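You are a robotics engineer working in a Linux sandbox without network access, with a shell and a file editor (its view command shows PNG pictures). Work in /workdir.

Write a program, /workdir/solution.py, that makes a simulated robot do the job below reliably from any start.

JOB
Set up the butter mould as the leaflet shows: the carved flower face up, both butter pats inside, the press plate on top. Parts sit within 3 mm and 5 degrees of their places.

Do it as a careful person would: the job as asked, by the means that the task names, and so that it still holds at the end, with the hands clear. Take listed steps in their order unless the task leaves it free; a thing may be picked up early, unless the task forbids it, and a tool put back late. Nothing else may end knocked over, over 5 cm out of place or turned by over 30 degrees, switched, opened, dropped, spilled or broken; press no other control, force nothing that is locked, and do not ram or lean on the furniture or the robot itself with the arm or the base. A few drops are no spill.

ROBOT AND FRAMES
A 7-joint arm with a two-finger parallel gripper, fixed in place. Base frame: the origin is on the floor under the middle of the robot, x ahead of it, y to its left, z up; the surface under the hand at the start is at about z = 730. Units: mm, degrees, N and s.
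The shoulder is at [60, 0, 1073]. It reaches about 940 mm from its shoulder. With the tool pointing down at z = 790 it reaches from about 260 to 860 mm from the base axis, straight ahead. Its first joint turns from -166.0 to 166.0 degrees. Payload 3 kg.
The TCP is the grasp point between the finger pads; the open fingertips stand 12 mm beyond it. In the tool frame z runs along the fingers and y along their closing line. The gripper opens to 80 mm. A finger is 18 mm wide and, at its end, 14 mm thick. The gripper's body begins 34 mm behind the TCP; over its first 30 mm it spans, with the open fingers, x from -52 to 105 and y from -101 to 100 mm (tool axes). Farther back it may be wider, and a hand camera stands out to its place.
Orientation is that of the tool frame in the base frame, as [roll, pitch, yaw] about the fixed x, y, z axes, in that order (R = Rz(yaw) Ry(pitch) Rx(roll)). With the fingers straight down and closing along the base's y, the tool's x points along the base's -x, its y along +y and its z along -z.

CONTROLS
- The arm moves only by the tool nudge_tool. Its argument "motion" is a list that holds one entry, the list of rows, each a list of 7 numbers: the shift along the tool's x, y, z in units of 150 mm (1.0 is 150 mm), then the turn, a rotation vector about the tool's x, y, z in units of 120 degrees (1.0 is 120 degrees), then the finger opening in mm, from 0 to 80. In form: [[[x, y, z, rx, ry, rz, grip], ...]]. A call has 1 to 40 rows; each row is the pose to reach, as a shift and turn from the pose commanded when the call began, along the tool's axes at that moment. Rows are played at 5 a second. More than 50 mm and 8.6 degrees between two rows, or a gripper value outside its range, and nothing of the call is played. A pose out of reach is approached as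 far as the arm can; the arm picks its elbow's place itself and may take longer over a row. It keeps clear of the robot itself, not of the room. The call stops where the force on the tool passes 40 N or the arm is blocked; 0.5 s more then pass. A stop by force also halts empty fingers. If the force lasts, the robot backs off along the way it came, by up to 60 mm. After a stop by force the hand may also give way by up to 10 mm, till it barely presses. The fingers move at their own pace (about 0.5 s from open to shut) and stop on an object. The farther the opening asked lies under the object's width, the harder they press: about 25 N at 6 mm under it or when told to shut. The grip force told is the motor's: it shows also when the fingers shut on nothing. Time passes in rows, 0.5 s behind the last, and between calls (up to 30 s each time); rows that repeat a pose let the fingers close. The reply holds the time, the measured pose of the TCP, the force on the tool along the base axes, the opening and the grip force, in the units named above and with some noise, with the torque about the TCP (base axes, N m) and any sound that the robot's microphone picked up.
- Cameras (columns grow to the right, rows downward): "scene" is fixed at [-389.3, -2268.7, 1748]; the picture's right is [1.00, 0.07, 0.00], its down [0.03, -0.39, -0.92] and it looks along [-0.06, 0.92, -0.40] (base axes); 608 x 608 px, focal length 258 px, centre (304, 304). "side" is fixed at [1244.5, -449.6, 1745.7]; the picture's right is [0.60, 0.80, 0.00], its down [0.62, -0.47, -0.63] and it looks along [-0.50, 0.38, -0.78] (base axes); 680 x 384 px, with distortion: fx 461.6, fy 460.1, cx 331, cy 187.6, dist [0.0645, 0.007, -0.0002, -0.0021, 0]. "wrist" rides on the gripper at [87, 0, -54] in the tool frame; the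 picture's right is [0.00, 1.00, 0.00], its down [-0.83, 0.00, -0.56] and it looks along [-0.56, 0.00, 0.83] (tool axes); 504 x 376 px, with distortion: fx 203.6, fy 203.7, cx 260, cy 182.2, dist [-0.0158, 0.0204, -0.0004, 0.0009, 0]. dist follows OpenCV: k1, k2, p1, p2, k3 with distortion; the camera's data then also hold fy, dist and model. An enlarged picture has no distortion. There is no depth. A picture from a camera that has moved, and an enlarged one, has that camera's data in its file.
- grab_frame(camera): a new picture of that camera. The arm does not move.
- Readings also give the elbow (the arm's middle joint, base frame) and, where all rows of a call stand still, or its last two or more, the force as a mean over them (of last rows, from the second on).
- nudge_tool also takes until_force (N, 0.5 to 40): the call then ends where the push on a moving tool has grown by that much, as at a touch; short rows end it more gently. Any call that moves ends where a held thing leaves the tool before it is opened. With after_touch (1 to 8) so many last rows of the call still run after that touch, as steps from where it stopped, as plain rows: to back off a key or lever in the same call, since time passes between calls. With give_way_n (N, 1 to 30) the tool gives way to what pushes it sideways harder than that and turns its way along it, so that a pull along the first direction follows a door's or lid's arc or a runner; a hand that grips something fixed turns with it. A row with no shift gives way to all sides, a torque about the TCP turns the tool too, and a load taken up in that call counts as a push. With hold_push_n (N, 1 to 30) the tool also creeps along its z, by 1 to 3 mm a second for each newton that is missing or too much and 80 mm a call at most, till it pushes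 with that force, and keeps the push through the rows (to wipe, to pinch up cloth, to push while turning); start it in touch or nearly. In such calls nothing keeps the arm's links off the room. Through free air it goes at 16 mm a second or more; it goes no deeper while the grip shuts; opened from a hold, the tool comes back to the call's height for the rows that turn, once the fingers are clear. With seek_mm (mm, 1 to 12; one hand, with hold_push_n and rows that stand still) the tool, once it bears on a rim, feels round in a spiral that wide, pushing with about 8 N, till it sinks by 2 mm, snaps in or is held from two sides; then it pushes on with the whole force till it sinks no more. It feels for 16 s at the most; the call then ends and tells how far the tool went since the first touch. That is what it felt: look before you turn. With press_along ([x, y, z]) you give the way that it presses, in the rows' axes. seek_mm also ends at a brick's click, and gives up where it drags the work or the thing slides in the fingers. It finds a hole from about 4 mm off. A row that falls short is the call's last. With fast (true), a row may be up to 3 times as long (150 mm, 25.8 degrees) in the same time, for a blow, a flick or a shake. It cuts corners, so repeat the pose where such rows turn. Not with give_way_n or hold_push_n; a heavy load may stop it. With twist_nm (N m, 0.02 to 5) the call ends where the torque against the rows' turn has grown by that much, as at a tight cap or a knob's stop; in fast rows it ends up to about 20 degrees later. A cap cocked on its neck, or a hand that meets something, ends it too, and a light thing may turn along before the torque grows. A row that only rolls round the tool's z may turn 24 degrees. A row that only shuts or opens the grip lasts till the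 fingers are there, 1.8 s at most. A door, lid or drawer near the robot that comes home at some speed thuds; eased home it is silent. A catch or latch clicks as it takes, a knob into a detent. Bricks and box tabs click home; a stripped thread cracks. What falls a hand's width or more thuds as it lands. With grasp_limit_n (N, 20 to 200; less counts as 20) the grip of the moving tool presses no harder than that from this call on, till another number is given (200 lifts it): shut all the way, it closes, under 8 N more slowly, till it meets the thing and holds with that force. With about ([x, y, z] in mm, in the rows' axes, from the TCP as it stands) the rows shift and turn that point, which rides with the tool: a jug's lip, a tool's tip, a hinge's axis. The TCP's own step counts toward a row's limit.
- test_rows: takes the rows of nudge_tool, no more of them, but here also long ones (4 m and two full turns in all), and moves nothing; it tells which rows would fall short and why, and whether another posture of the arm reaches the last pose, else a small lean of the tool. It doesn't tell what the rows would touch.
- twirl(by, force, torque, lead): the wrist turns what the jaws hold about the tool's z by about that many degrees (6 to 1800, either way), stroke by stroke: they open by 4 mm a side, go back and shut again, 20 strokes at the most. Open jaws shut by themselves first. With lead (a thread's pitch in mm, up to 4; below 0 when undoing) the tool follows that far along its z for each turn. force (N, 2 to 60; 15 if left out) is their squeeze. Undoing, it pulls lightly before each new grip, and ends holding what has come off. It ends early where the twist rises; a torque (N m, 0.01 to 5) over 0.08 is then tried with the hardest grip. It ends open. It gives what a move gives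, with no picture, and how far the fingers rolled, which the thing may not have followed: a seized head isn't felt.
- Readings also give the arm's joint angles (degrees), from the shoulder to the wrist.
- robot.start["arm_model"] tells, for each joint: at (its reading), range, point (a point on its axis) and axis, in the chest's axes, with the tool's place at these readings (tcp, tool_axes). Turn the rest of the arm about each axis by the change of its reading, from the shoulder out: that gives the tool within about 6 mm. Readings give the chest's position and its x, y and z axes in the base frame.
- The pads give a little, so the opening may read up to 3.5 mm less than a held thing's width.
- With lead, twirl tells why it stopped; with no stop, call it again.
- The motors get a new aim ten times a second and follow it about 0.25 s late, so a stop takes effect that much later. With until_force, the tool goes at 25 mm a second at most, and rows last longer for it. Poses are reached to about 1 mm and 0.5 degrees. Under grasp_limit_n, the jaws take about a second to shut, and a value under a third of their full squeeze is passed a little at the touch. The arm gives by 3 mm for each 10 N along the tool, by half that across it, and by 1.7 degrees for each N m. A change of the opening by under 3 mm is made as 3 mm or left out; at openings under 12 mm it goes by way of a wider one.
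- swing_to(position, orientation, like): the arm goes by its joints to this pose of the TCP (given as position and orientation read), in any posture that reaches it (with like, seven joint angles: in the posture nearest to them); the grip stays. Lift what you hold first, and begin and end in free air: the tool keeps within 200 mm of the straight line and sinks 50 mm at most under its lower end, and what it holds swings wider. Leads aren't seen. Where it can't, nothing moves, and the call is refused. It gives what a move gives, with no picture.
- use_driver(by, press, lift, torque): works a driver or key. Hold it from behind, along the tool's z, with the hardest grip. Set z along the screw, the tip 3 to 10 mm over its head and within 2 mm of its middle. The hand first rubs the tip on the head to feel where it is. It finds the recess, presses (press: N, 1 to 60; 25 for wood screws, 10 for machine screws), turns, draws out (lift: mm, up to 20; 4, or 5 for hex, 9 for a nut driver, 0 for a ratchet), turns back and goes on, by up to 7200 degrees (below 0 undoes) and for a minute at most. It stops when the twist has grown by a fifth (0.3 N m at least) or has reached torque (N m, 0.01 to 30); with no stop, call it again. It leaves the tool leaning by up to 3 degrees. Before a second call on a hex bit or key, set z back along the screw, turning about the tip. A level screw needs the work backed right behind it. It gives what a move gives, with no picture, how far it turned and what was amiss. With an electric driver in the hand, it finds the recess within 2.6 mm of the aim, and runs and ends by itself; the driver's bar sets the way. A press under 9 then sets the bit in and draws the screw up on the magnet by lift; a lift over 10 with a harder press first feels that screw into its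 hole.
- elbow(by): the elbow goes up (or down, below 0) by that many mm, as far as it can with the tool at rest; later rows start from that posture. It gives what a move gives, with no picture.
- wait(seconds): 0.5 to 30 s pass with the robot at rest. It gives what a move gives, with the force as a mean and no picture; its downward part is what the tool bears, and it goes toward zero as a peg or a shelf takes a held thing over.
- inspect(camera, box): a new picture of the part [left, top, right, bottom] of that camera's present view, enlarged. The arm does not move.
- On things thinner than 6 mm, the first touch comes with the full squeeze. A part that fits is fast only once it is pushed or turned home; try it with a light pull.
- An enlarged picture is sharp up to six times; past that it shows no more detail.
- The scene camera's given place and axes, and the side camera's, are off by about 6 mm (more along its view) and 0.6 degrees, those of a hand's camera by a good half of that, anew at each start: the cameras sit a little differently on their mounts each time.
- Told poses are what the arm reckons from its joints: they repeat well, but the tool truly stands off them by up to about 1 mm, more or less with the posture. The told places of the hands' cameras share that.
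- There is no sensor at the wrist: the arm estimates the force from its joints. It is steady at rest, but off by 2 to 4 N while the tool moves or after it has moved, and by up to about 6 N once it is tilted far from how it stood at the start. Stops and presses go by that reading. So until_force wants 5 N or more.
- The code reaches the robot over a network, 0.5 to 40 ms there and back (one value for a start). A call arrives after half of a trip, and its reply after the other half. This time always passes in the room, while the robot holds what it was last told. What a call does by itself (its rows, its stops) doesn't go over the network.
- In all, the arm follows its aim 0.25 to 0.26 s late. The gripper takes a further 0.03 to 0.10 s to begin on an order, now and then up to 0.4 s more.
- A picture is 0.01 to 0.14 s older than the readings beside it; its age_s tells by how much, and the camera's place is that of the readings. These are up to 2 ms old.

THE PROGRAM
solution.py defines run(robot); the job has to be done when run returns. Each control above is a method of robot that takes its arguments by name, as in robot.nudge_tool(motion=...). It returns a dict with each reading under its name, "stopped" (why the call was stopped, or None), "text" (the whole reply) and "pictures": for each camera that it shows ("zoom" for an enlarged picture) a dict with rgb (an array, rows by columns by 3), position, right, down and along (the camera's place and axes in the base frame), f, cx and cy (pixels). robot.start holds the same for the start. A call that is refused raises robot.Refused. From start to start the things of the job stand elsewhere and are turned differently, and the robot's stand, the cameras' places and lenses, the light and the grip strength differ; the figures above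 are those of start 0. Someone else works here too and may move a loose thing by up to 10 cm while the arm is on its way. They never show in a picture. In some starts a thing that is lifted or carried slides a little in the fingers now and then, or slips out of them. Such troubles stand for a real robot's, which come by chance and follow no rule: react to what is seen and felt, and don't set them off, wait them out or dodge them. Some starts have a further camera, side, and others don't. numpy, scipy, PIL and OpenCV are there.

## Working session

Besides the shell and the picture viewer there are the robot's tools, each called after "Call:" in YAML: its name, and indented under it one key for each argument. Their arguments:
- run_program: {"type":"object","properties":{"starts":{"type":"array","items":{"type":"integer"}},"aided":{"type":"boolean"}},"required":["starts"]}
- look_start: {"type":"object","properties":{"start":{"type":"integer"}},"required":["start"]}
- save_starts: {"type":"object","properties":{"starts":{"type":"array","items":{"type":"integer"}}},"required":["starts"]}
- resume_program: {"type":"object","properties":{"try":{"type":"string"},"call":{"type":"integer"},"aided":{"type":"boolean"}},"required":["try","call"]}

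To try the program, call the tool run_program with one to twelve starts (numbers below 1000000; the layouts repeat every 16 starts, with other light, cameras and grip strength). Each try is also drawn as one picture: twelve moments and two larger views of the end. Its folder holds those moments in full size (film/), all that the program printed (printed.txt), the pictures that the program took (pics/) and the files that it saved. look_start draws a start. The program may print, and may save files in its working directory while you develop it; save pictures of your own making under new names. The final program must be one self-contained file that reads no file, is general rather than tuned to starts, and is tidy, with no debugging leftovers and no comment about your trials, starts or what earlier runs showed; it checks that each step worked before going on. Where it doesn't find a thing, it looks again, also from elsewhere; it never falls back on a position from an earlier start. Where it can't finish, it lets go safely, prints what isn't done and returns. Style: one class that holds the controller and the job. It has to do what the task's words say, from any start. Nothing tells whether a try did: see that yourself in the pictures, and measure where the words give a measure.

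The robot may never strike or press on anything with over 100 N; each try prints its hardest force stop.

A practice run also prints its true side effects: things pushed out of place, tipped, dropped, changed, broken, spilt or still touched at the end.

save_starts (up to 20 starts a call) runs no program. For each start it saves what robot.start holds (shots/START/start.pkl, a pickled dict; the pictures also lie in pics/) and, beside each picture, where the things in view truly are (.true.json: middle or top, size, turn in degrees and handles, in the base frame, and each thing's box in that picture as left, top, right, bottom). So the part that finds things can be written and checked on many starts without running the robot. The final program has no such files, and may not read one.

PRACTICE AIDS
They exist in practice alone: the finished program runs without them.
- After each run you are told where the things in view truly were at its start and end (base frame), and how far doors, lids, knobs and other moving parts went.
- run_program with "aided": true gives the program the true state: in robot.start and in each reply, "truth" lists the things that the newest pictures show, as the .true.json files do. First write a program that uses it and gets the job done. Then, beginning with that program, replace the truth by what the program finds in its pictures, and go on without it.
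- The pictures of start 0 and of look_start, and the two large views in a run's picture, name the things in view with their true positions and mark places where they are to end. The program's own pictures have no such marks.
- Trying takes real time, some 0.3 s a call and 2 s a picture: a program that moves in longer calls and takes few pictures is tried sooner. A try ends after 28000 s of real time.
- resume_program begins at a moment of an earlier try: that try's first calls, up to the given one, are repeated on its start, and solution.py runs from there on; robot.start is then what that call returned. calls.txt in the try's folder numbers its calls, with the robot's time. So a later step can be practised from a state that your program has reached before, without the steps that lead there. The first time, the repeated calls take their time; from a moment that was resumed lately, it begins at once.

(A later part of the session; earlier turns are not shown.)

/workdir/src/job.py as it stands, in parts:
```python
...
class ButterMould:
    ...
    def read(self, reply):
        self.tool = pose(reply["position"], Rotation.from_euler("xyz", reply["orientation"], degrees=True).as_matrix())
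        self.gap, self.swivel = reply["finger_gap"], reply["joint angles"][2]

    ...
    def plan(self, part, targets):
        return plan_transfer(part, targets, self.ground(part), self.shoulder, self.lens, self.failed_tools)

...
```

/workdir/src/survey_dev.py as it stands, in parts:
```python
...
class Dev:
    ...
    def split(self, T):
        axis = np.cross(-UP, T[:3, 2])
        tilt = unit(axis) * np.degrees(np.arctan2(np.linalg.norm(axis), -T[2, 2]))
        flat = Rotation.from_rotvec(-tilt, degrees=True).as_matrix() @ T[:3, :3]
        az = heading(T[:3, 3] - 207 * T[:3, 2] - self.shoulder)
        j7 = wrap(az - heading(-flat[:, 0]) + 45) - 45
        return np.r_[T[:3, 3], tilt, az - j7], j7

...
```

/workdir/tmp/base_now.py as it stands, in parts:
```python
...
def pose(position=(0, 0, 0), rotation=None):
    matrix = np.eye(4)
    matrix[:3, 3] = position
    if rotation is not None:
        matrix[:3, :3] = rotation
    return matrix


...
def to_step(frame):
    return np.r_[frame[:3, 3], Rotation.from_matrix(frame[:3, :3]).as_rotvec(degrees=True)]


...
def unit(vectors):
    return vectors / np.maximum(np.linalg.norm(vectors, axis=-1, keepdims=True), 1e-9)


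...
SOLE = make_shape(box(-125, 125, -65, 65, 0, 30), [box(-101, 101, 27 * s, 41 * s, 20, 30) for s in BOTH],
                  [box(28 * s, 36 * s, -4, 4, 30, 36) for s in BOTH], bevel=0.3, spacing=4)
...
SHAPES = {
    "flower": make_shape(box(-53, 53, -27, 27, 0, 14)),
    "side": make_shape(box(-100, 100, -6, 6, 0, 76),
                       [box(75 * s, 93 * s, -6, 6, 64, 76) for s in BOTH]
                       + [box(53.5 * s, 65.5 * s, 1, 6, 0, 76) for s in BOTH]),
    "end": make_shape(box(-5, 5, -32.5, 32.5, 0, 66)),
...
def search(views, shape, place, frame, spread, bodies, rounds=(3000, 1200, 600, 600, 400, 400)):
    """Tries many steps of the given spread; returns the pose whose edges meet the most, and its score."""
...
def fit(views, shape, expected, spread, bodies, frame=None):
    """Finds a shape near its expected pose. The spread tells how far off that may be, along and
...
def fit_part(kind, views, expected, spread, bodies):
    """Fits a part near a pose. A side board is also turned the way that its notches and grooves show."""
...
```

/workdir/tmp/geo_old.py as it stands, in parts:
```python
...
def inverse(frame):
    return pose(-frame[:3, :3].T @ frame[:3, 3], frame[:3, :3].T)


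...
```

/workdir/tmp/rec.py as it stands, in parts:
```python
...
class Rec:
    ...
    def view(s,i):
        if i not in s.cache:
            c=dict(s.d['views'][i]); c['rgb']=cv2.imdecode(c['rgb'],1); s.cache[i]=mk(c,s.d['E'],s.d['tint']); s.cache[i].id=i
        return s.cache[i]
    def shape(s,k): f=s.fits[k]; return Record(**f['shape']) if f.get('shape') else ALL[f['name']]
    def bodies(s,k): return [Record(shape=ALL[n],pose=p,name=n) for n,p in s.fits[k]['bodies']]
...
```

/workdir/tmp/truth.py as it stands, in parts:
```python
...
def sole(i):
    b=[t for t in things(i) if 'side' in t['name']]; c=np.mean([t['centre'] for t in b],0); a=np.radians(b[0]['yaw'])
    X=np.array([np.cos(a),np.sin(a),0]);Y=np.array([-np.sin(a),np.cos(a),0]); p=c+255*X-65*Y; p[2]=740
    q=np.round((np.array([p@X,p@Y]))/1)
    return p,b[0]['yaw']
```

```bash
cd /workdir && sed -n 80,260p src/geo.py
```

```text
def levelled(place, point, axis=None):
    """A frame turned about a point till one of its axes, by default the most upward, points straight up."""
    righting = Rotation.align_vectors([UP], [place[:3, :3] @ (upward_axis(place) if axis is None else axis)])[0]
    return pose(point, righting.as_matrix()) @ pose(-point) @ place


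def lattice(*axes):
    """All combinations of the given values, one to a row."""
    return np.stack(np.meshgrid(*axes, indexing="ij"), -1).reshape(-1, len(axes)).astype(float)


# ---------------------------------------------------------------- shapes made of boxes

def box(x0, x1, y0, y1, z0, z1):
    return np.sort(np.array([[x0, y0, z0], [x1, y1, z1]], float), axis=0)


def bounds_of(boxes):
    return np.array([boxes[:, 0].min(0), boxes[:, 1].max(0)])


def inside(points, boxes):
    return ((points[..., None, :] > boxes[:, 0]) & (points[..., None, :] < boxes[:, 1])).all(-1).any(-1)


def ray_spans(starts, rays, boxes):
    """How far along each ray it enters and leaves each box."""
    enter, leave = -np.inf, np.inf
    for axis in range(3):
        start, ray = starts[..., axis, None], rays[..., axis, None]
        first, second = ((boxes[:, end, axis] - start) / np.where(np.abs(ray) < 1e-9, 1e-9, ray) for end in (0, 1))
        enter, leave = np.maximum(enter, np.minimum(first, second)), np.minimum(leave, np.maximum(first, second))
    return enter, leave


def surface(boxes, spacing):
    """Points on the outer faces of a set of boxes, and the normals there."""
    points, normals = [], []
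    for corners, axis, end in product(boxes, range(3), range(2)):
        lines = [np.linspace(low, high, int(np.ceil((high - low) / spacing)) + 1) for low, high in corners.T]
        lines[axis] = corners[end, axis:axis + 1]
        points.append(lattice(*lines))
        normals.append(np.tile(np.eye(3)[axis] * (2 * end - 1), (len(points[-1]), 1)))
    points, normals = np.vstack(points), np.vstack(normals)
    outer = ~inside(points + 0.1 * normals, boxes + [[-0.01], [0.01]])
    return points[outer], normals[outer]


def outer_edges(grid, filled, bevel, spacing):
    """Points along the convex edges of a grid's filled cells: place, direction and both normals."""
    edges, axes = [], np.eye(3)
    for along in range(3):
        first, second = (along + 1) % 3, (along + 2) % 3
        padded = np.pad(filled.transpose(first, second, along), 1)
        for i, j, a, b in product(range(len(grid[first])), range(len(grid[second])), range(2), range(2)):
            around = padded[i:i + 2, j:j + 2]
            convex = around[a, b] & (around.sum((0, 1)) == 1)
            for low, high in grid[along][np.flatnonzero(np.diff(convex))].reshape(-1, 2):
                low, high = low + bevel + 0.5, high - bevel - 0.5
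                count = int(np.clip(round((high - low) / spacing), 3, 40))
                for at in low + (np.arange(count) + 0.5) / count * (high - low):
                    point = grid[first][i] * axes[first] + grid[second][j] * axes[second] + at * axes[along]
                    edges.append([point, axes[along], (1 - 2 * a) * axes[first], (1 - 2 * b) * axes[second]])
    return np.array(edges)


def make_shape(solid, cuts=(), extras=(), bevel=1.0, spacing=3.0):
    """The shape of a box less some cuts. Extras hide and collide, but give no edges to fit."""
    every = np.array([solid, *cuts])
    grid = [np.unique(every[:, :, axis]) for axis in range(3)]
    cells = np.stack(np.meshgrid(*[(line[1:] + line[:-1]) / 2 for line in grid], indexing="ij"), -1)
    filled = ~inside(cells, every[1:])
    boxes, left = [], filled.copy()
    while left.any():
        low = np.argwhere(left)[0]
        high = low + 1
        for axis, more in enumerate(np.eye(3, dtype=int)):
            while high[axis] < left.shape[axis] and filled[tuple(map(slice, low, high + more))].all():
                high += more
        left[tuple(map(slice, low, high))] = False
        boxes.append([[grid[axis][i] for axis, i in enumerate(end)] for end in (low, high)])
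    skin, normals = surface(np.array(boxes), 2 * spacing)
    boxes = np.array([*boxes, *extras])
    return Record(boxes=boxes, bevel=bevel, edges=outer_edges(grid, filled, bevel, spacing), skin=skin,
                  normals=normals, middle=solid.mean(0), bounds=bounds_of(boxes))


def joined(shapes, places):
    """One shape made of several that stand square to each other."""
    boxes, edges = [], []
    for shape, place in zip(shapes, places):
        boxes.append(np.sort(carry(place, shape.boxes), axis=1))
        if shape.bevel < 2:
            edges.append(shape.edges @ place[:3, :3].T + np.outer([1, 0, 0, 0], place[:3, 3]))
    boxes = np.vstack(boxes)
    return Record(boxes=boxes, bevel=0.6, edges=np.vstack(edges), middle=shapes[0].middle, bounds=bounds_of(boxes))


def corners_of(body):
    return carry(body.pose, lattice(*body.shape.bounds.T))


def middle_of(body):
    return carry(body.pose, body.shape.middle)


def distance_between(first, second):
    return np.linalg.norm(middle_of(first) - middle_of(second))


def resting(shape, rotation, foot):
    """The pose of a shape, so turned, with its middle over a point and its lowest corner level with that."""
    depth = ((shape.skin - shape.middle) @ rotation[2, :3]).min()
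    return pose(foot - depth * UP) @ rotation @ pose(-shape.middle)


# ---------------------------------------------------------------- the things of the job

TABLE_HEIGHT, BOARD_THICKNESS = 730.0, 10.0
WORK_BOARD = make_shape(box(-380, 380, -140, 140, -BOARD_THICKNESS, 0), spacing=20, bevel=0.3,
                        extras=[box(-325, -185, 3, 107, 0, 16), box(-343, -237, -99, -51, 0, 16)])
LEAFLET = make_shape(box(-210, 210, 0, 3, 0, 305), extras=[box(-210, 210, 3, 150, 0, 305)], bevel=0, spacing=6)
LEAFLET_ZONE = make_shape(box(-350, 350, -18, 160, 0, 320), spacing=100)
LEAFLET_PLACE = shift(0, 170, -BOARD_THICKNESS) @ turn("x", -30)
SOLE = make_shape(box(-125, 125, -65, 65, 0, 30), [box(-101, 101, 27 * s, 41 * s, 20, 30) for s in BOTH],
                  [box(28 * s, 36 * s, -4, 4, 30, 36) for s in BOTH], bevel=0.3, spacing=4)
KNOB_HEIGHT = 42.0
SHAPES = {
    "flower": make_shape(box(-53, 53, -27, 27, 0, 14)),
    "side": make_shape(box(-100, 100, -6, 6, 0, 76),
                       [box(75 * s, 93 * s, -6, 6, 64, 76) for s in BOTH]
                       + [box(53.5 * s, 65.5 * s, 1, 6, 0, 76) for s in BOTH]),
    "end": make_shape(box(-5, 5, -32.5, 32.5, 0, 66)),
    "clamp": make_shape(box(-8, 8, -53, 53, 0, 52), [box(-8, 8, -41, 41, 0, 24)]),
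    "pat": make_shape(box(-24.5, 24.5, -25, 25, 0, 42), bevel=5),
    "press": make_shape(box(-53, 53, -27, 27, 2, 16),
                        extras=[box(-45, 45, -19, 19, 0, 2), box(-8, 8, -8, 8, 16, 28), box(-16, 16, -16, 16, 28, 54)]),
}

# The range of tints of each thing's lit faces, less the sole's. Tints are differences of logarithms: hue (red and
# blue against green, which neither shade nor glare changes), paleness (blue against red) and light (green).
COLOURS = {
    "flower": box(-0.19, -0.06, 0.16, 0.5, 0.35, 1.1),
    "side": box(-0.14, -0.04, 0.1, 0.45, 0.3, 1.1),
    "end": box(0.08, 0.18, -0.15, 0.35, -1.1, 0.2),
    "clamp": box(0.6, 1.15, -0.5, 0.2, -1.3, 0.1),
    "pat": box(-0.6, -0.38, -0.25, 0.15, 0.3, 1.2),
    "press": box(-0.16, -0.06, 0.12, 0.4, 0.25, 1.0),
    "knob": box(0.05, 0.2, 0.0, 0.4, -1.2, 0.1),
}
IN_SHADE = box(-0.1, 0.1, -0.3, 0.1, -2, 0.5)
PALE_WOOD = ("flower", "side", "press")

# The turns about its middle that leave a part as it was, and those that change it only a little.
SAME = {"flower": ["z"], "side": [], "end": ["z", "x", "y"], "clamp": ["z"], "pat": ["z", "x", "y"], "press": ["z"]}
NEARLY_SAME = {"flower": [("x", 180)], "pat": [("z", 90)]}


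def own_turns(kind, turns):
    """No turn, and the given ones about a part's middle."""
    middle = pose(SHAPES[kind].middle)
    return [np.eye(4), *(middle @ turn(*one) @ inverse(middle) for one in turns)]


def quarter_turned(end):
    """The pose of an end board, which is nearly square, with its width and height swapped."""
    return end.pose @ own_turns("end", [("x", 90)])[1]


def alike(kind):
    return own_turns(kind, [(axis, 180) for axis in SAME[kind]])


def upright(part):
    return any((part.pose @ turned)[2, 2] > 0.75 for turned in alike(part.kind))


def stance_of(part):
    """A turn that lays a part level and square, with the same side up as now."""
    return pose(rotation=Rotation.align_vectors([UP], [upward_axis(part.pose)])[0].as_matrix())
```

```bash
cd /workdir && f=$(find shots -name "*.true.json" | head -1); head -c 700 $f; echo; grep -n "^def fit(" -A75 src/fit.py
```

```text
{"time_s": 0.0, "things": [{"name": "carved flower plate", "centre": [682.0, 435.0, 747.0], "size": [106.0, 54.0, 14.0], "yaw": -45.0, "tilt": 0, "foot_top_z": [740.0, 754.0], "box": [232, 278, 266, 300]}, {"name": "grooved side board", "centre": [313.0, 730.0, 780.0], "size": [200.0, 12.0, 76.0], "yaw": -45.0, "tilt": 0, "foot_top_z": [742.0, 818.0], "box": [333, 178, 441, 248]}, {"name": "dark end board", "centre": [196.0, 702.0, 775.0], "size": [10.0, 65.0, 66.0], "yaw": -45.0, "tilt": 0, "foot_top_z": [742.0, 808.0], "box": [364, 148, 401, 190]}, {"name": "red clamp", "centre": [588.0, 320.0, 766.0], "size": [16.0, 106.0, 52.0], "yaw": 40.0, "tilt": 0, "foot_top_z": [740.0, 792.0], "box"
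170:def fit(views, shape, expected, spread, bodies, frame=None):
171-    """Finds a shape near its expected pose. The spread tells how far off that may be, along and
172-    about the axes of the frame, which is the shape's own at its middle if none is given."""
173-    frame = expected @ pose(shape.middle) if frame is None else frame
174-    spread = np.array(spread, float)
175-    places = [search(views, shape, expected, frame, spread, bodies)[0]]
176-    if spread.max() > 3:
177-        narrow = np.minimum(spread, np.maximum(spread / 4, 1))
178-        places = [search(views, shape, place, frame, narrow, bodies)[0] for place in (*places, expected)]
179-    fits = [refine(views, shape, place, expected, frame, spread, bodies) for place in places]
180-    return max(fits, key=lambda found: (found.support - 0.3 * found.error) * min(found.points, 50))
181-
182-
183-def seen_shift(view, body, place, bodies):
184-    """How far a body's outline moves in a view, in mm at the most, if the body takes another pose."""
185-    line = outline(view, body.shape, body.pose, body.pose, bodies)
186-    return np.abs(line.slope @ to_step(inverse(body.pose) @ place) / line.scale).max(initial=0)
187-
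188-
189-def telling_edges(views, shape, places, bodies):
190-    """For each pair of poses, how much better the views bear out the edges that only the first of them has."""
191-    scores = np.zeros((len(places), len(places)))
192-    for view in views:
193-        lines = [outline(view, shape, place, place, bodies) for place in places]
194-        for (i, line), (j, other) in permutations(enumerate(lines), 2):
195-            if len(line.pixels) > 2:
196-                scale = np.maximum(line.scale, 1.3)[:, None]
197-                ways = (line.pixels[:, None] - other.pixels) / scale[..., None]
198-                shared = (np.abs(dot(ways, line.normal[:, None])[..., 0]) < 1.5) & (np.linalg.norm(ways, axis=-1) < 4)
199-                shared &= np.abs(line.normal @ other.normal.T) > 0.9
200-                met = (edge_strength(line, 8)[1] * (np.abs(np.arange(-8, 9)) <= scale)).max(1)
201-                scores[i, j] += (line.weight * (met - 0.55))[~shared.any(1)].sum()
202-    return scores - scores.T
203-
204-
205-def fit_part(kind, views, expected, spread, bodies):
206-    """Fits a part near a pose. A side board is also turned the way that its notches and grooves show."""
207-    shape, frame = SHAPES[kind], pose(carry(expected, SHAPES[kind].middle))
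208-    found = fit(views, shape, expected, spread, bodies, frame)
209-    if kind == "side":
210-        places = [found.pose @ turned for turned in own_turns(kind, [(axis, 180) for axis in "xyz"])]
211-        leads = telling_edges(views, shape, places, bodies).min(1)
212-        if leads[0] < -1:
213-            found = fit(views, shape, places[leads.argmax()], spread, bodies, frame)
214-    return found
215-
216-
217-def calibrate(views, sole):
218-    """The camera's true place on its mount and the sole's pose, from views of the sole from all round."""
219-    fits = [fit([view], SOLE, sole, (6, 6, 4, 0.5, 0.5, 1.5), [], sole) for view in views]
220-    fits = [(view, refine([view], SOLE, found.pose, found.pose, sole, (10, 10, 10, 3, 3, 3), []))
221-            for view, found in zip(views, fits) if found.support > 0.5]
222-    if len(fits) < 4:
223-        return None
224-    wobble = np.diag(np.square([0.3, 0.3, 0.3, 0.05, 0.05, 0.05]))
225-    weights = [np.linalg.cholesky(np.linalg.inv(4 * np.linalg.inv(found.information + 1e-3 * np.eye(6)) + wobble)).T
226-               for _, found in fits]
227-
228-    def misfit(steps):
229-        mount, back = from_step(steps[:6]), inverse(sole @ from_step(steps[6:]))
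230-        errors = [weight @ to_step(back @ view.told @ mount @ inverse(view.camera) @ found.pose)
231-                  for weight, (view, found) in zip(weights, fits)]
232-        height = sole[2, 3] + steps[8] - TABLE_HEIGHT - BOARD_THICKNESS
233-        return np.concatenate([*errors, steps[:6] / [4, 4, 4, 0.4, 0.4, 0.4], steps[9:11] / 0.05, [height / 2]])
234-
235-    steps = least_squares(misfit, np.zeros(12), loss="soft_l1", f_scale=2).x
236-    return from_step(steps[:6]), sole @ from_step(steps[6:])
237-
238-
239-# ---------------------------------------------------------------- finding things
240-
241-def find_work_board(view):
242-    """The best match for the blue work board in a view, and the share of it that matches."""
243-    cell, level = 5.0, TABLE_HEIGHT + BOARD_THICKNESS
244-    line = np.arange(-1200, 1200, cell)
245-    pixels = project(view, lattice(line, line, [level])).reshape(len(line), -1, 2)
```

```bash
cd /workdir && cat tmp/rec.py | head -60; cat tmp/t59.py | head -30
```

```text
exec(open('/workdir/tmp/lib.py').read())
ALL=dict(SHAPES,sole=SOLE,leaflet=LEAFLET,zone=LEAFLET_ZONE,board=WORK_BOARD)
class Rec:
        s.d=pickle.load(open(f'/workdir/runs/{path}/rec.pkl','rb')); s.fits=s.d['fits']; s.cache={}
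        if int(path[:3])<=25: t=s.d['tint']; s.d['tint']=np.float32([t[0]+t[1],t[1]-t[0],t[2]])
    def view(s,i):
        if i not in s.cache:
            c=dict(s.d['views'][i]); c['rgb']=cv2.imdecode(c['rgb'],1); s.cache[i]=mk(c,s.d['E'],s.d['tint']); s.cache[i].id=i
        return s.cache[i]
    def shape(s,k): f=s.fits[k]; return Record(**f['shape']) if f.get('shape') else ALL[f['name']]
    def bodies(s,k): return [Record(shape=ALL[n],pose=p,name=n) for n,p in s.fits[k]['bodies']]
    def showfit(s,k,which='pose',others=False):
        f=s.fits[k]; out=[]
        for i in f['views'][-3:]:
            v=s.view(i); im=draw(v,[Record(shape=s.shape(k),pose=f[which])],s.bodies(k))
            if others: im=draw(v,[b for b in s.bodies(k) if b.name not in('zone','board','leaflet')],s.bodies(k)+[Record(shape=s.shape(k),pose=f[which])],im,(255,0,255))
            out.append(im)
        return out
if __name__=='__main__':
    r=Rec(sys.argv[1]); ims=[]
    for a in sys.argv[3:]:
        if a[0]=='v': ims.append(r.view(int(a[1:])).rgb)
        elif a[0]=='e': ims+=r.showfit(int(a[1:]),'expected')
        elif a[0]=='o': ims+=r.showfit(int(a[1:]),'pose',True)
        else: ims+=r.showfit(int(a))
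    mont([i[::-1,::-1] for i in ims],int(sys.argv[2]),'/workdir/tmp/a.png')
import re,glob,numpy as np
num=lambda s:np.array([float(x) for x in s.split()])
rows=[]
for f in sorted(glob.glob('/workdir/runs/0[23]*/log.txt')):
    if int(f.split('/')[3][:3])<28: continue
    L=open(f).read().split('\n'); kind=None; seat=low=grip=None
    for l in L:
        m=re.match(r'> advance (\w+)',l)
        if m: kind=m[1]; low=None
        if kind!='pat': continue
        m=re.match(r'< plan cost=\S+ grip=\[(.*?)\]',l)
        if m: grip=num(m[1])
        m=re.match(r'< see_work seat \[(.*?)\]',l)
        if m: seat=num(m[1])
        m=re.match(r'< lower True \[(.*?)\]',l)
        if m: low=num(m[1]); 
        m=re.match(r'\s+fit#\d+ pat v \[\d+, \d+, \d+\] \[(.*?)\]',l)
        if m and low is not None:
            T=num(m[1])
            from scipy.spatial.transform import Rotation as R
            mid=T[:3]+R.from_rotvec(T[3:],degrees=True).apply([0,0,21]); lm=low[:3]+R.from_rotvec(low[3:],degrees=True).apply([0,0,21])
            if mid[0]*seat[0]>0:
                s=np.sign(seat[0]); rows.append((f.split('/')[3],s,np.hypot(*grip[3:5]),s*lm[0]-26.5,lm[1],lm[2]-65,s*mid[0]-26.5,mid[1])); low=None
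for r in rows: print(r[0],' '.join(f'{x:6.1f}' for x in r[1:]))
a=np.array([r[1:] for r in rows]); np.set_printoptions(suppress=True); print(len(a),np.median(a,0).round(2),a.std(0).round(2))
```

```bash
cd /workdir && sed -i 's#runs/0\[23\]\*#runs/0[234]*#' tmp/t57.py tmp/t59.py && python3 tmp/t57.py 2>&1 | tail -22; cat tmp/lib.py; sed -n 1,55p src/dev.py
```

```text
035_start107    8.3  -89.9   -0.2    0.5   -0.4    0.3   86.2    0.1    1.0   86.4
038_start3012   25.0   88.7    0.1    0.3   -0.6   -0.3   86.5   -0.8    1.1   86.2
038_start3013   15.2  -29.8    0.3    0.3    0.3   -0.8   87.1   -1.1   -1.4   86.3
038_start3018    0.0  -30.0   -0.1   -0.0    0.2   -1.3   86.4   -1.0   -0.7   86.4
042_start4001   15.7   59.6    0.1    0.3   -0.3   -0.7   86.3    0.3    1.7   86.6
042_start4002    0.0  -60.0   -0.2    0.6   -0.3   -0.7   87.2   -0.2    0.3   86.5
042_start4003   25.0  -88.7    0.5    0.4    0.9   -0.7   86.3    1.1    1.3   86.5
042_start4004   25.0   88.7    0.1    0.4    0.6   -0.5   85.9    1.0    1.6   86.5
042_start4005   15.2  -29.8   -0.3    0.5   -0.2   -0.7   87.7   -1.5   -1.0   86.0
042_start4010    0.0  -60.0   -0.0    0.4    0.0   -0.9   87.6   -1.4    0.7   86.0
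042_start4011    8.3  -89.9   -0.1    0.6   -0.1    0.0   86.6   -0.3    1.2   86.4
042_start4014   15.0   -0.0    0.2   -1.8    0.2   -1.5   86.7   -0.8   -0.1   86.2
044_start4000    7.6  -30.0    0.5    0.2    1.5   -0.6   88.4   -1.7   -0.8   86.2
044_start4006    0.0  -90.0   -0.2    0.8    0.6   -0.5   87.1    1.3    1.3   86.1
044_start4007    0.0  -60.0   -0.2    0.7   -0.1   -0.4   87.6   -1.1    0.8   85.8
044_start4008   16.6  -89.4    0.5    0.3    1.0   -0.5   87.0    0.0    1.0   85.9
044_start4009    7.5   -0.0   -0.5   -0.0    0.1   -0.3   84.0   -0.9   -0.7   86.2
044_start4012    0.0  -90.0    0.1    0.9   -0.0    0.6   86.5    0.6    1.1   86.1
044_start4013   22.5   -0.0   -0.2    0.0    0.0   -1.5   85.2   -0.7   -2.0   86.3
044_start4015    0.0  120.0    0.1    0.8    0.8   -0.2   87.4    0.8   -0.1   86.6
28 [ 8.790e+00 -2.570e+01  2.000e-02  3.600e-01  1.900e-01 -4.700e-01
  8.662e+01 -3.500e-01  2.700e-01  8.631e+01] [ 8.94 65.22  0.24  0.47  0.54  0.55  0.87  0.85  1.    0.27]
import sys,time,pickle; sys.path[:0]=['/workdir/tmp']
for _f in ('geo','fit','plan'):
    try: exec(compile(open(f'/workdir/src/{_f}.py').read(),f'/workdir/src/{_f}.py','exec'))
    except FileNotFoundError: pass
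from data import views as loadviews
from show import mont
from truth import things, sole as truesole
np.set_printoptions(precision=2,suppress=True,linewidth=200)
def mk(c,E=np.eye(4),ref=0):
    told=camera_pose(c); rgb=c['rgb'].astype(np.float32)
    b=hand_boxes(c['gap'],np.zeros(3))[:-1]+[[-1.5],[1.5]]
    l=np.log(cv2.GaussianBlur(rgb,(0,0),1.2)+4)
    return Record(told=told,camera=told@E,f=c['f'],centre=np.array([c['cx'],c['cy']])-.5,rgb=c['rgb'],name=c.get('name'),
       hand=Record(pose=c['tool'],shape=Record(boxes=b,bounds=np.array([b[:,0].min(0),b[:,1].max(0)]))),
       image=cv2.GaussianBlur(rgb,(0,0),0.9),tints=np.dstack([l[...,0]+l[...,2]-2*l[...,1],l[...,2]-l[...,0],l[...,1]])-np.float32(ref))
def draw(v,items,bodies=(),im=None,col=(0,255,0)):
    im=v.rgb.copy() if im is None else im
    for b in items:
        l=outline(v,b.shape,b.pose,b.pose,[o for o in bodies if o is not b])
        for a in l.pixels: cv2.circle(im,tuple(int(x*8) for x in a),6,col,-1,cv2.LINE_AA,3)
    return im
KIND={'carved flower plate':'flower','grooved side board':'side','dark end board':'end','red clamp':'clamp','butter pat':'pat','knobbed press plate':'press','butter mould sole':'sole'}
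def trueparts(s):
    out=[]
    for t in things(s):
        if t['name'] in KIND:
            k=KIND[t['name']]; out.append((k,shift(*t['centre'])@turn('z',t['yaw'])@shift(z=-t['size'][2]/2),t['tilt']))
    return out


# ================================================================ development logging
import pickle, time, traceback
np.set_printoptions(precision=2, suppress=True, linewidth=220)
_log = open("log.txt", "w")
_rec = dict(views=[], fits=[])
def LOG(*a):
    print(*a, file=_log, flush=True)
_names = {id(v): k for k, v in SHAPES.items()}
_names.update({id(SOLE): "sole", id(LEAFLET): "leaflet", id(LEAFLET_ZONE): "zone", id(WORK_BOARD): "board"})
_fit = fit
_job = None
def rel(T):
    return to_step(inverse(_job.sole.pose) @ T) if _job.sole else to_step(T)
def fit(views, shape, expected, spread, bodies, frame=None):
    r = _fit(views, shape, expected, spread, bodies, frame)
    ids = [v.id for v in views]
    name = _names.get(id(shape), "mould")
    _rec["fits"].append(dict(views=ids, name=name, pose=r.pose.copy(), expected=expected.copy(), support=r.support, spread=spread,
                             shape=dict(vars(shape)) if name == "mould" and len(_rec["fits"]) < 3000 else None,
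                             frame=frame, bodies=[(_names.get(id(b.shape)), b.pose.copy()) for b in bodies]))
    LOG(f"      fit#{len(_rec['fits'])-1}", name, "v", ids if len(ids) < 5 else f"{ids[0]}..{ids[-1]}", *([] if name == "mould" else [rel(r.pose)]), "d", to_step(inverse(expected) @ r.pose), f"s={r.support:.2f} e={r.error:.2f} n={r.points}")
    return r
def _wrap(name, show):
    f = getattr(ButterMould, name)
    def g(self, *a, **k):
        if name not in ("plan", "misfit", "see_work"):
            LOG(f"> {name}", *[x if isinstance(x, (str, int, float)) else getattr(x, "kind", "") for x in a], f"t={self.time:.0f} call={_calls[0]} cpu={time.process_time() - _t0:.0f}")
        try:
            r = f(self, *a, **k)
        except Exception as e:
            LOG(f"! {name}: {e!r}")
            raise
        t = show and show(self, a, r)
        if t: LOG(f"< {name}", t)
        return r
    setattr(ButterMould, name, g)
def _plan(p):
    return "none" if not p else f"cost={p.cost:.2f} grip={to_step(p.grip @ pose(rotation=DOWN))} w={p.width} open={p.opening} rel={p.release} target={rel(p.target)}"
for _n, _s in dict(find_mould=lambda s, a, r: f"{to_step(s.sole.pose)} E={to_step(s.mount_error)} tint={s.sole_tint} board={rel(s.board.pose)}",
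                   survey=lambda s, a, r: "".join(f"\n   {p.kind} {rel(p.pose)} seat={p.seat} racked={p.racked}" for p in s.parts),
                   first_survey=lambda s, a, r: "".join(f"\n   {p.kind} {rel(p.pose)} seat={p.seat} racked={p.racked}" for p in s.parts),
                   find_loose=lambda s, a, r: f"{a[0]} " + (f"{rel(r.pose)} mid {middle_of(r)} s={r.support:.2f} c={r.colour:.2f} e={r.error:.2f} n={r.points}" if r else "None"),
                   plan=lambda s, a, r: _plan(r), pick=lambda s, a, r: f"gap={s.gap} at {to_step(a[0].pose)}", insert=lambda s, a, r: f"held at {rel(s.tool @ s.grip)}",
                   see_work=lambda s, a, r: f"seat {None if r is None else rel(r)} grip {to_step(inverse(s.grip) @ pose(rotation=DOWN))}",
                   lower=lambda s, a, r: f"{r} {rel(s.tool @ s.grip)}", misfit=lambda s, a, r: f"{a[0].kind} {r}" if r[0] < 15 else "",
                   let_go=None, advance=None, build=None, make_way=None, carry_aside=lambda s, a, r: f"{r}", slide=lambda s, a, r: f"{r} {rel(a[0].pose)}",
                   set_down=None, free_hand=None, check_mould=None, seek_mould=None, check_placed=None).items():
    _wrap(_n, _s)
_read = ButterMould.read
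def read(self, reply):
    _read(self, reply); self.time = reply["time"]; self.reply = reply
ButterMould.read = read
_play = ButterMould.play
```

```bash
cd /workdir && cat > tmp/t66.py <<'EOF'
import sys,glob,os
sys.argv=sys.argv[:1]
exec(open('/workdir/tmp/rec.py').read().split("if __name__")[0])
TRUE={'044_start4000':(-3,-1),'044_start4006':(1,1),'044_start4007':(-1,1),'044_start4008':(-.7,.7),'044_start4009':(-1,-1),'044_start4012':(0,1),'044_start4013':(-2,-2),'044_start4015':(0,0)}
rows=[]
for d in sorted(glob.glob('/workdir/runs/04[24]*')):
    name=os.path.basename(d); r=Rec(name)
    k=max(i for i,f in enumerate(r.fits) if f['name']=='press' and len(f['views'])==3)
    f=r.fits[k]; bodies=r.bodies(k); sole=[b for b in bodies if b.name=='sole'][0]
    press=Record(shape=SHAPES['press'],pose=f['expected'])
    old=to_step(inverse(sole.pose)@f['pose']@pose(press.shape.middle))[:2]
    out=[]
    for mode in (0,1):
        r.cache={}; views=[r.view(i) for i in f['views']]
        others=[b for b in bodies if b is not sole]+[press]
        base=fit(views,SOLE,sole.pose,(1,1,0.5,0.1,0.1,0.4),others,sole.pose)
        if mode:
            for v in views:
                seen=fit([v],SOLE,base.pose,(1,1,1,.2,.2,.2),others)
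                v.camera=base.pose@inverse(seen.pose)@v.camera
        p=fit_part('press',views,f['expected'],(2,2,1.5,2,2,2),bodies)
        out.append(to_step(inverse(base.pose)@p.pose@pose(press.shape.middle))[:3])
    print(name,'old',old,'sole',to_step(inverse(sole.pose)@base.pose)[:3],f's={base.support:.2f} n={base.points}','new',*out,'true',TRUE.get(name),flush=True)
    if name in TRUE: rows.append([np.array(TRUE[name])-x[:2] for x in (old,*out)])
rows=np.array(rows); print(rows.mean(0),rows.std(0))
EOF
export OMP_NUM_THREADS=1; python3 tmp/t66.py
```

```text
042_start4001 old [0.27 1.53] sole [-0.06 -0.05  0.76] s=0.86 n=412 new [ 0.15  1.59 94.67] [ 0.09  1.63 94.49] true None
042_start4002 old [-0.23  0.3 ] sole [0.18 0.15 0.54] s=0.97 n=380 new [-0.72  0.05 94.61] [-0.82  0.05 94.3 ] true None
042_start4003 old [1.06 1.2 ] sole [-0.14 -0.13  0.82] s=0.94 n=392 new [ 1.27  1.42 94.59] [ 1.17  1.36 94.54] true None
042_start4004 old [1.05 1.41] sole [ 0.45 -0.03  0.64] s=0.85 n=398 new [ 0.19  1.63 94.57] [ 0.05  1.69 94.36] true None
042_start4005 old [-1.41 -0.96] sole [0.18 0.07 0.58] s=0.98 n=363 new [-1.82 -0.65 94.09] [-1.9  -0.75 94.34] true None
042_start4010 old [-1.33  0.56] sole [0.23 0.08 0.44] s=0.93 n=368 new [-1.94  0.36 94.09] [-1.95  0.38 93.97] true None
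042_start4011 old [-0.31  1.08] sole [0.15 0.05 0.58] s=0.88 n=383 new [-0.59  1.03 94.44] [-0.74  1.11 94.29] true None
042_start4014 old [-0.65 -0.08] sole [0.06 0.11 0.65] s=0.82 n=434 new [-0.96 -0.83 94.44] [-1.07 -0.83 94.32] true None
044_start4000 old [-1.74 -0.85] sole [0.14 0.05 0.62] s=0.98 n=410 new [-2.05 -1.04 94.71] [-2.25 -0.92 94.42] true (-3, -1)
044_start4006 old [1.38 1.1 ] sole [-0.02  0.12  0.92] s=0.85 n=427 new [ 1.07  0.69 94.63] [ 0.84  0.69 94.36] true (1, 1)
044_start4007 old [-1.04  0.68] sole [0.   0.   0.46] s=0.78 n=404 new [-1.13  0.56 94.41] [-1.12  0.44 94.71] true (-1, 1)
044_start4008 old [0.11 0.81] sole [0.25 0.08 0.23] s=0.85 n=391 new [-0.47  0.75 94.55] [-0.47  0.71 94.62] true (-0.7, 0.7)
044_start4009 old [-0.86 -0.75] sole [-0.04  0.02  0.86] s=0.97 n=423 new [-1.   -1.01 94.2 ] [-1.12 -0.98 94.31] true (-1, -1)
044_start4012 old [0.65 0.92] sole [0.27 0.08 0.67] s=0.94 n=383 new [ 0.05  0.8  94.32] [-0.06  0.85 94.26] true (0, 1)
044_start4013 old [-0.67 -1.85] sole [0.29 0.02 0.58] s=0.93 n=383 new [-1.25 -2.19 94.61] [-1.38 -2.09 94.54] true (-2, -2)
044_start4015 old [ 0.84 -0.09] sole [0.19 0.05 0.74] s=0.85 n=402 new [ 0.25 -0.02 94.42] [ 0.18 -0.2  94.58] true (0, 0)
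[[-0.67 -0.04]
 [-0.27  0.14]
 [-0.17  0.15]] [[0.46 0.17]
 [0.36 0.16]
 [0.33 0.2 ]]
```

```bash
cd /workdir && sed -n 896,946p runs/044_start4000/log.txt | cut -c1-175 | sed 's/str=.*//'
```

```text
    play 19 [285.79  59.88 107.98] err [-0.31  0.01 -0.04] gap=80.1 g=0.0 F=[1.4, -0.8, 2.0] 
      fit#359 press v [135] [285.36  58.81  -0.37  -0.68  -0.62  74.94] d [-0.36 -0.19  0.73 -0.95 -0.35 -0.09] s=0.94 e=0.12 n=129
      fit#360 press v [135] [285.4   58.86  -1.11  -0.1    0.3   74.93] d [ 0.12 -0.17  0.   -0.   -0.   -0.01] s=0.93 e=0.22 n=137
< plan cost=0.74 grip=[  0.     0.    41.    -1.96  -7.33 -29.96] w=32 open=56.0 rel=44 target=[ -0.   0.  86.   0.   0. 180.]
    play 4 [285.89  59.88 108.18] err [-0.32 -0.07 -0.21] gap=56.0 g=0.0 F=[1.4, -0.8, 2.0] 
    play 13 u [285.69  59.19  39.38] err [-0.17 -0.01  0.54] gap=56.0 g=0.0 F=[0.6, -2.2, 2.6] 
    play 8 [285.69  59.19  39.38] err [-0.12 -0.01  0.38] gap=31.9 g=39.0 F=[0.6, -2.4, 1.9] 
    play 5 [285.64  58.87  57.98] err [ 0.19 -0.22 -0.38] gap=31.9 g=39.1 F=[-0.9, -1.1, -0.6] 
< pick gap=31.9 at [ 808.74 -244.22  739.21   -0.     -0.    -15.05]
> insert  0 t=808 call=436 cpu=143
    play 20 [ 59.95  12.1  170.92] err [0.41 0.44 0.27] gap=31.9 g=38.4 F=[-2.0, -0.7, 0.5] 
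    play 4 [ -0.25  -0.38 170.44] err [0.34 0.53 0.97] gap=31.9 g=39.2 F=[0.0, -2.1, -1.1] 
      fit#361 press v [136] [   1.14   -1.17  130.53    0.85   -0.45 -179.83] d [-0.98  0.64  0.57  0.24  0.25  0.04] s=0.95 e=0.16 n=128
      fit#362 press v [136] [   1.19   -1.33  130.91    0.48   -0.68 -179.8 ] d [-1.03  0.8   0.95  0.39  0.01  0.07] s=0.94 e=0.15 n=128
      fit#363 mould v [136] d [-1.02 -0.66 -0.08  0.16 -0.1  -0.01] s=0.92 e=0.35 n=440
      fit#364 side v [136] [  0.19 -34.05  19.99   0.04  -0.01   0.06] d [ 0.19 -0.05 -0.01  0.04 -0.01  0.06] s=0.90 e=0.21 n=102
      fit#365 side v [136] [  0.33  33.88  20.19  -0.01   0.43 179.9 ] d [-0.33  0.12  0.19  0.28  0.01 -0.1 ] s=0.90 e=0.38 n=81
< see_work seat [ 0.25  0.07 86.   -0.   -0.   -0.04] grip [  1.02  -0.59  39.92  -2.14  -7.63 -29.98]
    play 3 u [ -1.25   0.58 157.56] err [-0.32  0.31  0.41] gap=31.9 g=38.6 F=[1.0, 0.0, 0.4] 
      fit#366 press v [137] [   0.05   -0.03  117.68    0.2     0.04 -179.94] d [-0.34  0.16  0.05  0.17  0.21 -0.02] s=0.95 e=0.14 n=128
      fit#367 press v [137] [   0.11   -0.05  117.68    0.35   -0.06 -179.97] d [-0.4   0.18  0.05  0.24  0.31 -0.04] s=0.95 e=0.14 n=128
      fit#368 mould v [137] d [ 0.03  0.08 -0.18  0.18 -0.09  0.02] s=0.89 e=0.35 n=430
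      fit#369 side v [137] [  0.28 -34.08  19.98   0.07  -0.01   0.11] d [ 0.28 -0.08 -0.02  0.07 -0.01  0.11] s=0.89 e=0.26 n=102
      fit#370 side v [137] [  0.21  33.88  20.17  -0.01   0.44 179.91] d [-0.21  0.12  0.17  0.28  0.01 -0.09] s=0.91 e=0.33 n=76
< see_work seat [ 0.23  0.04 86.    0.    0.    0.02] grip [  1.21  -0.63  39.88  -2.24  -7.89 -29.96]
    play 4 u [ -1.64   0.8  139.35] err [-0.56  0.22  0.61] gap=31.9 g=39.2 F=[-1.3, -1.0, 0.1] 
      fit#371 press v [138] [  -0.34    0.57   99.68    0.29    0.8  -179.97] d [ 0.01 -0.4   0.21 -0.5   0.04 -0.01] s=0.98 e=0.15 n=127
      fit#372 press v [138] [  -0.38    0.56   99.73    0.13    0.82 -179.94] d [ 0.05 -0.39  0.26 -0.51 -0.06  0.01] s=0.98 e=0.15 n=126
      fit#373 mould v [138] d [-0.26  0.3   0.18  0.21 -0.04 -0.06] s=0.89 e=0.36 n=415
      fit#374 side v [138] [  0.26 -34.07  20.05   0.07   0.     0.11] d [ 0.26 -0.07  0.05  0.07  0.    0.11] s=0.93 e=0.25 n=102
      fit#375 side v [138] [  0.44  34.02  20.2   -0.02   0.35 179.95] d [-0.44 -0.02  0.2   0.22  0.01 -0.05] s=0.96 e=0.35 n=71
< see_work seat [ 0.34  0.08 86.   -0.   -0.   -0.01] grip [  1.17  -0.58  39.67  -1.75  -7.8  -29.98]
    play 20 u [ -2.31  -0.24 135.  ] err [-0.14 -0.27 -0.06] gap=31.9 g=39.1 F=[1.7, -2.6, 1.0] 
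    play 20 u [ -0.91   0.24 129.79] err [0.34 0.43 0.08] gap=31.9 g=39.1 F=[-0.7, -1.0, 0.3] 
    play 1 u [ -0.91   0.34 129.89] err [ 0.06  0.31 -0.23] gap=31.9 g=39.0 F=[-0.6, -1.0, 0.4] 
      fit#376 press v [139] [  1.52  -0.38  91.83  -1.28  -2.17 179.81] d [-1.33  0.07  1.61 -1.51  0.93 -0.27] s=0.95 e=0.13 n=76
      fit#377 press v [139] [   1.62   -2.57   95.34   -2.27   -1.98 -179.29] d [-1.42  2.26  5.11  1.14 -1.34  0.59] s=0.94 e=0.18 n=112
      fit#378 mould v [139] d [-0.17 -0.3   0.21  0.24 -0.05 -0.02] s=0.91 e=0.35 n=390
      fit#379 side v [139] [  0.14 -34.19  19.99   0.06   0.     0.2 ] d [ 0.14 -0.19 -0.01  0.06  0.    0.2 ] s=0.95 e=0.23 n=102
      fit#380 side v [139] [   0.85   34.49   20.24    0.01   -0.26 -179.98] d [-0.85 -0.49  0.24  0.16  0.01  0.02] s=0.94 e=0.30 n=78
< see_work seat [ 0.49  0.22 86.   -0.   -0.   -0.06] grip [  1.89  -1.64  38.07  -0.01  -8.31 -29.84]
> lower  0  t=828 call=447 cpu=144
    play 1 u [ -0.72   0.5  128.86] err [ 0.6  -1.34  0.12] gap=31.9 g=38.3 F=[-0.4, -3.2, 0.6] 
    play 7 u [ -1.12   0.09 126.46] err [-0.46 -0.78 -6.4 ] gap=31.9 g=38.4 F=[-1.1, -4.4, 2.1] 
< lower True [  1.48  -0.61  88.41  -1.69  -2.24 179.8 ]
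< insert held at [  1.48  -0.61  88.41  -1.69  -2.24 179.8 ]
> let_go  t=831 call=449 cpu=144
    play 4 [ -2.42  -0.31 126.26] err [-0.89  1.    0.33] gap=44.0 g=0.1 F=[2.2, -2.9, 0.9] 
    play 2 [ -0.82  -1.37 136.77] err [-0.13  0.87 -0.44] gap=44.0 g=0.0 F=[-0.1, -2.2, -0.3] 
    play 5 [ -0.8   -0.56 164.17] err [-0.39  0.    0.08] gap=44.0 g=0.0 F=[-0.6, -0.1, 0.4] 
    play 3 [ -1.06  -1.07 208.87] err [-0.14  0.76  0.34] gap=80.1 g=0.0 F=[-0.7, -0.2, 2.4] 
```

```bash
cd /workdir && cat > tmp/t67.py <<'EOF'
import sys,glob,os,re
sys.argv=sys.argv[:1]
exec(open('/workdir/tmp/rec.py').read().split("if __name__")[0])
num=lambda s:np.array([float(x) for x in s.split()])
rows=[]
for d in sorted(glob.glob('/workdir/runs/03[58]*')+glob.glob('/workdir/runs/04[24]*')):
    name=os.path.basename(d)
    if not os.path.exists(d+'/rec.pkl'): continue
    r=Rec(name); L=open(d+'/log.txt').read().split('\n'); kind=None; state=None
    for i,l in enumerate(L):
        m=re.match(r'> advance (\w+)',l)
        if m: kind=m[1]; state=None; grips=[]; soles=[]
        if kind!='press': continue
        m=re.match(r'< plan cost=\S+ grip=\[(.*?)\]',l)
        if m: plan=num(m[1])
        m=re.match(r'< see_work seat \[(.*?)\] grip \[(.*?)\]',l)
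        if m: seat=num(m[1]); grips.append(num(m[2]))
        m=re.match(r'< lower True \[(.*?)\]',l)
        if m:
            low=num(m[1]); state=1
            tcp=num(re.match(r'\s+play \d+ \[(.*?)\]',L[i+3])[1]); tcp0=num(re.search(r'\[(.*?)\]',L[i-1])[1])
        m=re.match(r'\s+fit#(\d+) press v \[\d+, \d+, \d+\] \[(.*?)\]',l)
        if m and state:
            state=None; k=int(m[1]); f=r.fits[k]; bodies=r.bodies(k); sole=[b for b in bodies if b.name=='sole'][0]
            press=Record(shape=SHAPES['press'],pose=f['expected']); views=[r.view(i) for i in f['views']]
            others=[b for b in bodies if b is not sole]+[press]
            for v in views:
                seen=fit([v],SOLE,sole.pose,(1,1,1,.2,.2,.2),others); v.camera=sole.pose@inverse(seen.pose)@v.camera
            p=fit_part('press',views,f['expected'],(2,2,1.5,2,2,2),bodies)
            fin=to_step(inverse(sole.pose)@p.pose@pose(press.shape.middle))[:2]
            tool=inverse(sole.pose)@r.d['views'][f['views'][0]-2]['tool']
            R2=np.array([unit(tool[:2,0]),unit(tool[:2,1])]); out=unit(-(inverse(sole.pose)@[60,0,0,1])[:2])
            rows.append(dict(name=name,fin=fin,seat=seat,low=low,tcp=tcp,tcp0=tcp0,plan=plan,grips=grips,R=R2,out=out,tool=tool))
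            print(name,'fin',fin,'seat',seat[:2],'tcp',tcp0,tcp[:2],'fin-tcp(tool)',R2@(fin-tcp[:2]),'fin-low',R2@(fin-low[:2]),'plan',plan[:2],'out',R2@out,flush=True)
pickle.dump(rows,open('/workdir/tmp/press.pkl','wb'))
EOF
export OMP_NUM_THREADS=1; python3 tmp/t67.py
```

```text
035_start100 fin [-0.85 -0.12] seat [0.05 0.47] tcp [  0.6   -0.83 126.95] [-0.4  -1.02] fin-tcp(tool) [-1.   -0.06] fin-low [-1.33  1.07] plan [0. 0.] out [-0.94 -0.33]
035_start101 fin [-1.82 -1.7 ] seat [0.14 0.38] tcp [ -0.42  -1.07 127.89] [-0.42 -1.07] fin-tcp(tool) [-0.91  1.24] fin-low [-1.03  1.36] plan [0. 0.] out [-0.47 -0.88]
035_start101 fin [-0.29  0.41] seat [-0.3   0.63] tcp [ -0.39  -0.44 127.61] [-0.39 -0.44] fin-tcp(tool) [-0.85 -0.1 ] fin-low [-0.51 -0.07] plan [0. 0.] out [-1.   -0.03]
035_start102 fin [-0.53  2.05] seat [0.17 0.89] tcp [ -0.88  -0.28 127.29] [-0.78 -0.28] fin-tcp(tool) [-2.33 -0.23] fin-low [-1.84  0.13] plan [0. 0.] out [-0.95  0.31]
035_start103 fin [-1.72 -1.35] seat [-0.04  0.27] tcp [ -1.56  -0.41 127.15] [-0.76 -0.81] fin-tcp(tool) [-0.56  0.94] fin-low [-0.86  1.52] plan [0. 0.] out [-0.69 -0.73]
035_start104 fin [1.19 0.11] seat [0.15 0.47] tcp [  1.36   0.14 126.52] [1.36 0.14] fin-tcp(tool) [0.03 0.17] fin-low [-0.84 -0.02] plan [0. 0.] out [-0.98  0.21]
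035_start105 fin [-0.24  0.05] seat [-0.02  0.08] tcp [  0.85  -0.55 126.31] [ 0.85 -0.55] fin-tcp(tool) [-1.09 -0.61] fin-low [-0.9   0.27] plan [0. 0.] out [-0.05 -1.  ]
035_start106 fin [-0.61  0.85] seat [-0.32  0.56] tcp [  1.08  -0.16 128.82] [ 1.08 -0.16] fin-tcp(tool) [-1.97 -0.02] fin-low [-0.46  0.02] plan [0. 0.] out [-0.63 -0.78]
035_start107 fin [-0.29  1.  ] seat [-0.16  0.53] tcp [ -0.41   0.39 127.15] [-0.27  0.25] fin-tcp(tool) [-0.75  0.02] fin-low [-0.65 -0.11] plan [0. 0.] out [-0.99  0.11]
038_start3012 fin [-0.62  0.77] seat [0.09 0.35] tcp [ -0.87   0.37 126.86] [-0.87  0.37] fin-tcp(tool) [-0.4  -0.26] fin-low [-1.1  -0.01] plan [0. 0.] out [-0.99  0.15]
038_start3013 fin [-1.6  -1.39] seat [0.28 0.29] tcp [  0.09  -1.28 127.38] [ 0.09 -1.28] fin-tcp(tool) [-1.41  0.94] fin-low [-1.33  1.44] plan [0. 0.] out [-0.48 -0.88]
038_start3018 fin [-1.25 -0.8 ] seat [-0.06 -0.04] tcp [  1.2   -1.98 130.88] [ 1.2  -1.98] fin-tcp(tool) [-2.7   0.32] fin-low [-1.47  0.39] plan [0. 0.] out [-0.66 -0.75]
042_start4001 fin [0.06 1.65] seat [0.14 0.32] tcp [ -0.44   0.57 126.72] [-0.44  0.57] fin-tcp(tool) [-1.19  0.11] fin-low [-2.27  0.86] plan [0. 0.] out [-0.75  0.67]
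042_start4002 fin [-0.64  0.12] seat [-0.19  0.56] tcp [ -0.33  -1.47 127.14] [ 0.57 -1.08] fin-tcp(tool) [-1.65  0.43] fin-low [-0.87 -0.09] plan [0. 0.] out [-0.89 -0.46]
042_start4003 fin [1.13 1.37] seat [0.5  0.37] tcp [  0.42   0.54 126.75] [0.41 0.4 ] fin-tcp(tool) [-0.96 -0.73] fin-low [-2.03 -0.25] plan [0. 0.] out [-0.99  0.11]
042_start4004 fin [0.27 1.66] seat [0.12 0.44] tcp [  0.47   0.95 127.01] [0.37 0.95] fin-tcp(tool) [-0.7  0.1] fin-low [-2.12  0.34] plan [0. 0.] out [-0.98  0.2 ]
042_start4005 fin [-1.82 -0.73] seat [-0.31  0.46] tcp [ -0.78  -0.7  127.35] [-0.78 -0.7 ] fin-tcp(tool) [-0.89  0.54] fin-low [-1.41  0.79] plan [0. 0.] out [-0.48 -0.88]
042_start4010 fin [-1.82  0.43] seat [-0.01  0.38] tcp [ -0.5   -0.7  126.89] [-0.5 -0.7] fin-tcp(tool) [-1.63  0.58] fin-low [-2.07  0.95] plan [0. 0.] out [-0.93 -0.36]
042_start4011 fin [-0.68  1.17] seat [-0.1   0.58] tcp [  0.31  -0.72 127.83] [ 0.38 -0.65] fin-tcp(tool) [-1.82  1.06] fin-low [-1.13  0.63] plan [0. 0.] out [-0.99  0.12]
042_start4014 fin [-1.08 -0.81] seat [ 0.22 -1.75] tcp [  0.89  -1.24 128.88] [ 0.82 -1.31] fin-tcp(tool) [-1.9  -0.51] fin-low [-1.33 -0.73] plan [0. 0.] out [-0.27 -0.96]
044_start4000 fin [-2.04 -0.9 ] seat [0.49 0.22] tcp [ -1.12   0.09 126.46] [-2.42 -0.31] fin-tcp(tool) [0.63 0.32] fin-low [-2.9  2. ] plan [0. 0.] out [-0.55 -0.84]
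044_start4006 fin [ 1.14 -0.19] seat [-0.22  0.76] tcp [  0.06  -1.23 128.11] [-0.04 -1.23] fin-tcp(tool) [-1.02 -1.2 ] fin-low [-0.29 -0.52] plan [0. 0.] out [-0.96  0.28]
044_start4007 fin [-1.13  0.45] seat [-0.19  0.71] tcp [  0.62  -1.07 126.97] [ 0.62 -1.07] fin-tcp(tool) [-2.19  0.74] fin-low [-1.23  0.48] plan [0. 0.] out [-0.95 -0.3 ]
044_start4008 fin [-0.4   0.91] seat [0.47 0.33] tcp [  1.08  -0.59 128.79] [ 1.22 -0.31] fin-tcp(tool) [-1.23  1.62] fin-low [-1.37  1.41] plan [0. 0.] out [-0.98  0.2 ]
044_start4009 fin [-1.16 -1.02] seat [-0.46 -0.  ] tcp [  0.92  -0.79 125.91] [ 0.91 -1.79] fin-tcp(tool) [-2.06 -0.8 ] fin-low [-1.23  0.65] plan [0. 0.] out [-0.05 -1.  ]
044_start4012 fin [0.08 0.9 ] seat [0.05 0.88] tcp [ -0.01   0.53 127.53] [-0.01  0.53] fin-tcp(tool) [-0.37 -0.09] fin-low [-0.34 -0.11] plan [0. 0.] out [-0.99  0.14]
044_start4013 fin [-1.34 -2.15] seat [-0.17  0.02] tcp [ -0.04  -1.35 125.69] [-0.04 -1.35] fin-tcp(tool) [-1.31  0.78] fin-low [-1.35  0.61] plan [0. 0.] out [-0.13 -0.99]
044_start4015 fin [ 0.22 -0.23] seat [0.1  0.78] tcp [  0.38  -0.39 127.36] [ 0.38 -0.39] fin-tcp(tool) [-0.22  0.06] fin-low [-0.3   0.51] plan [0. 0.] out [-0.95 -0.3 ]
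```

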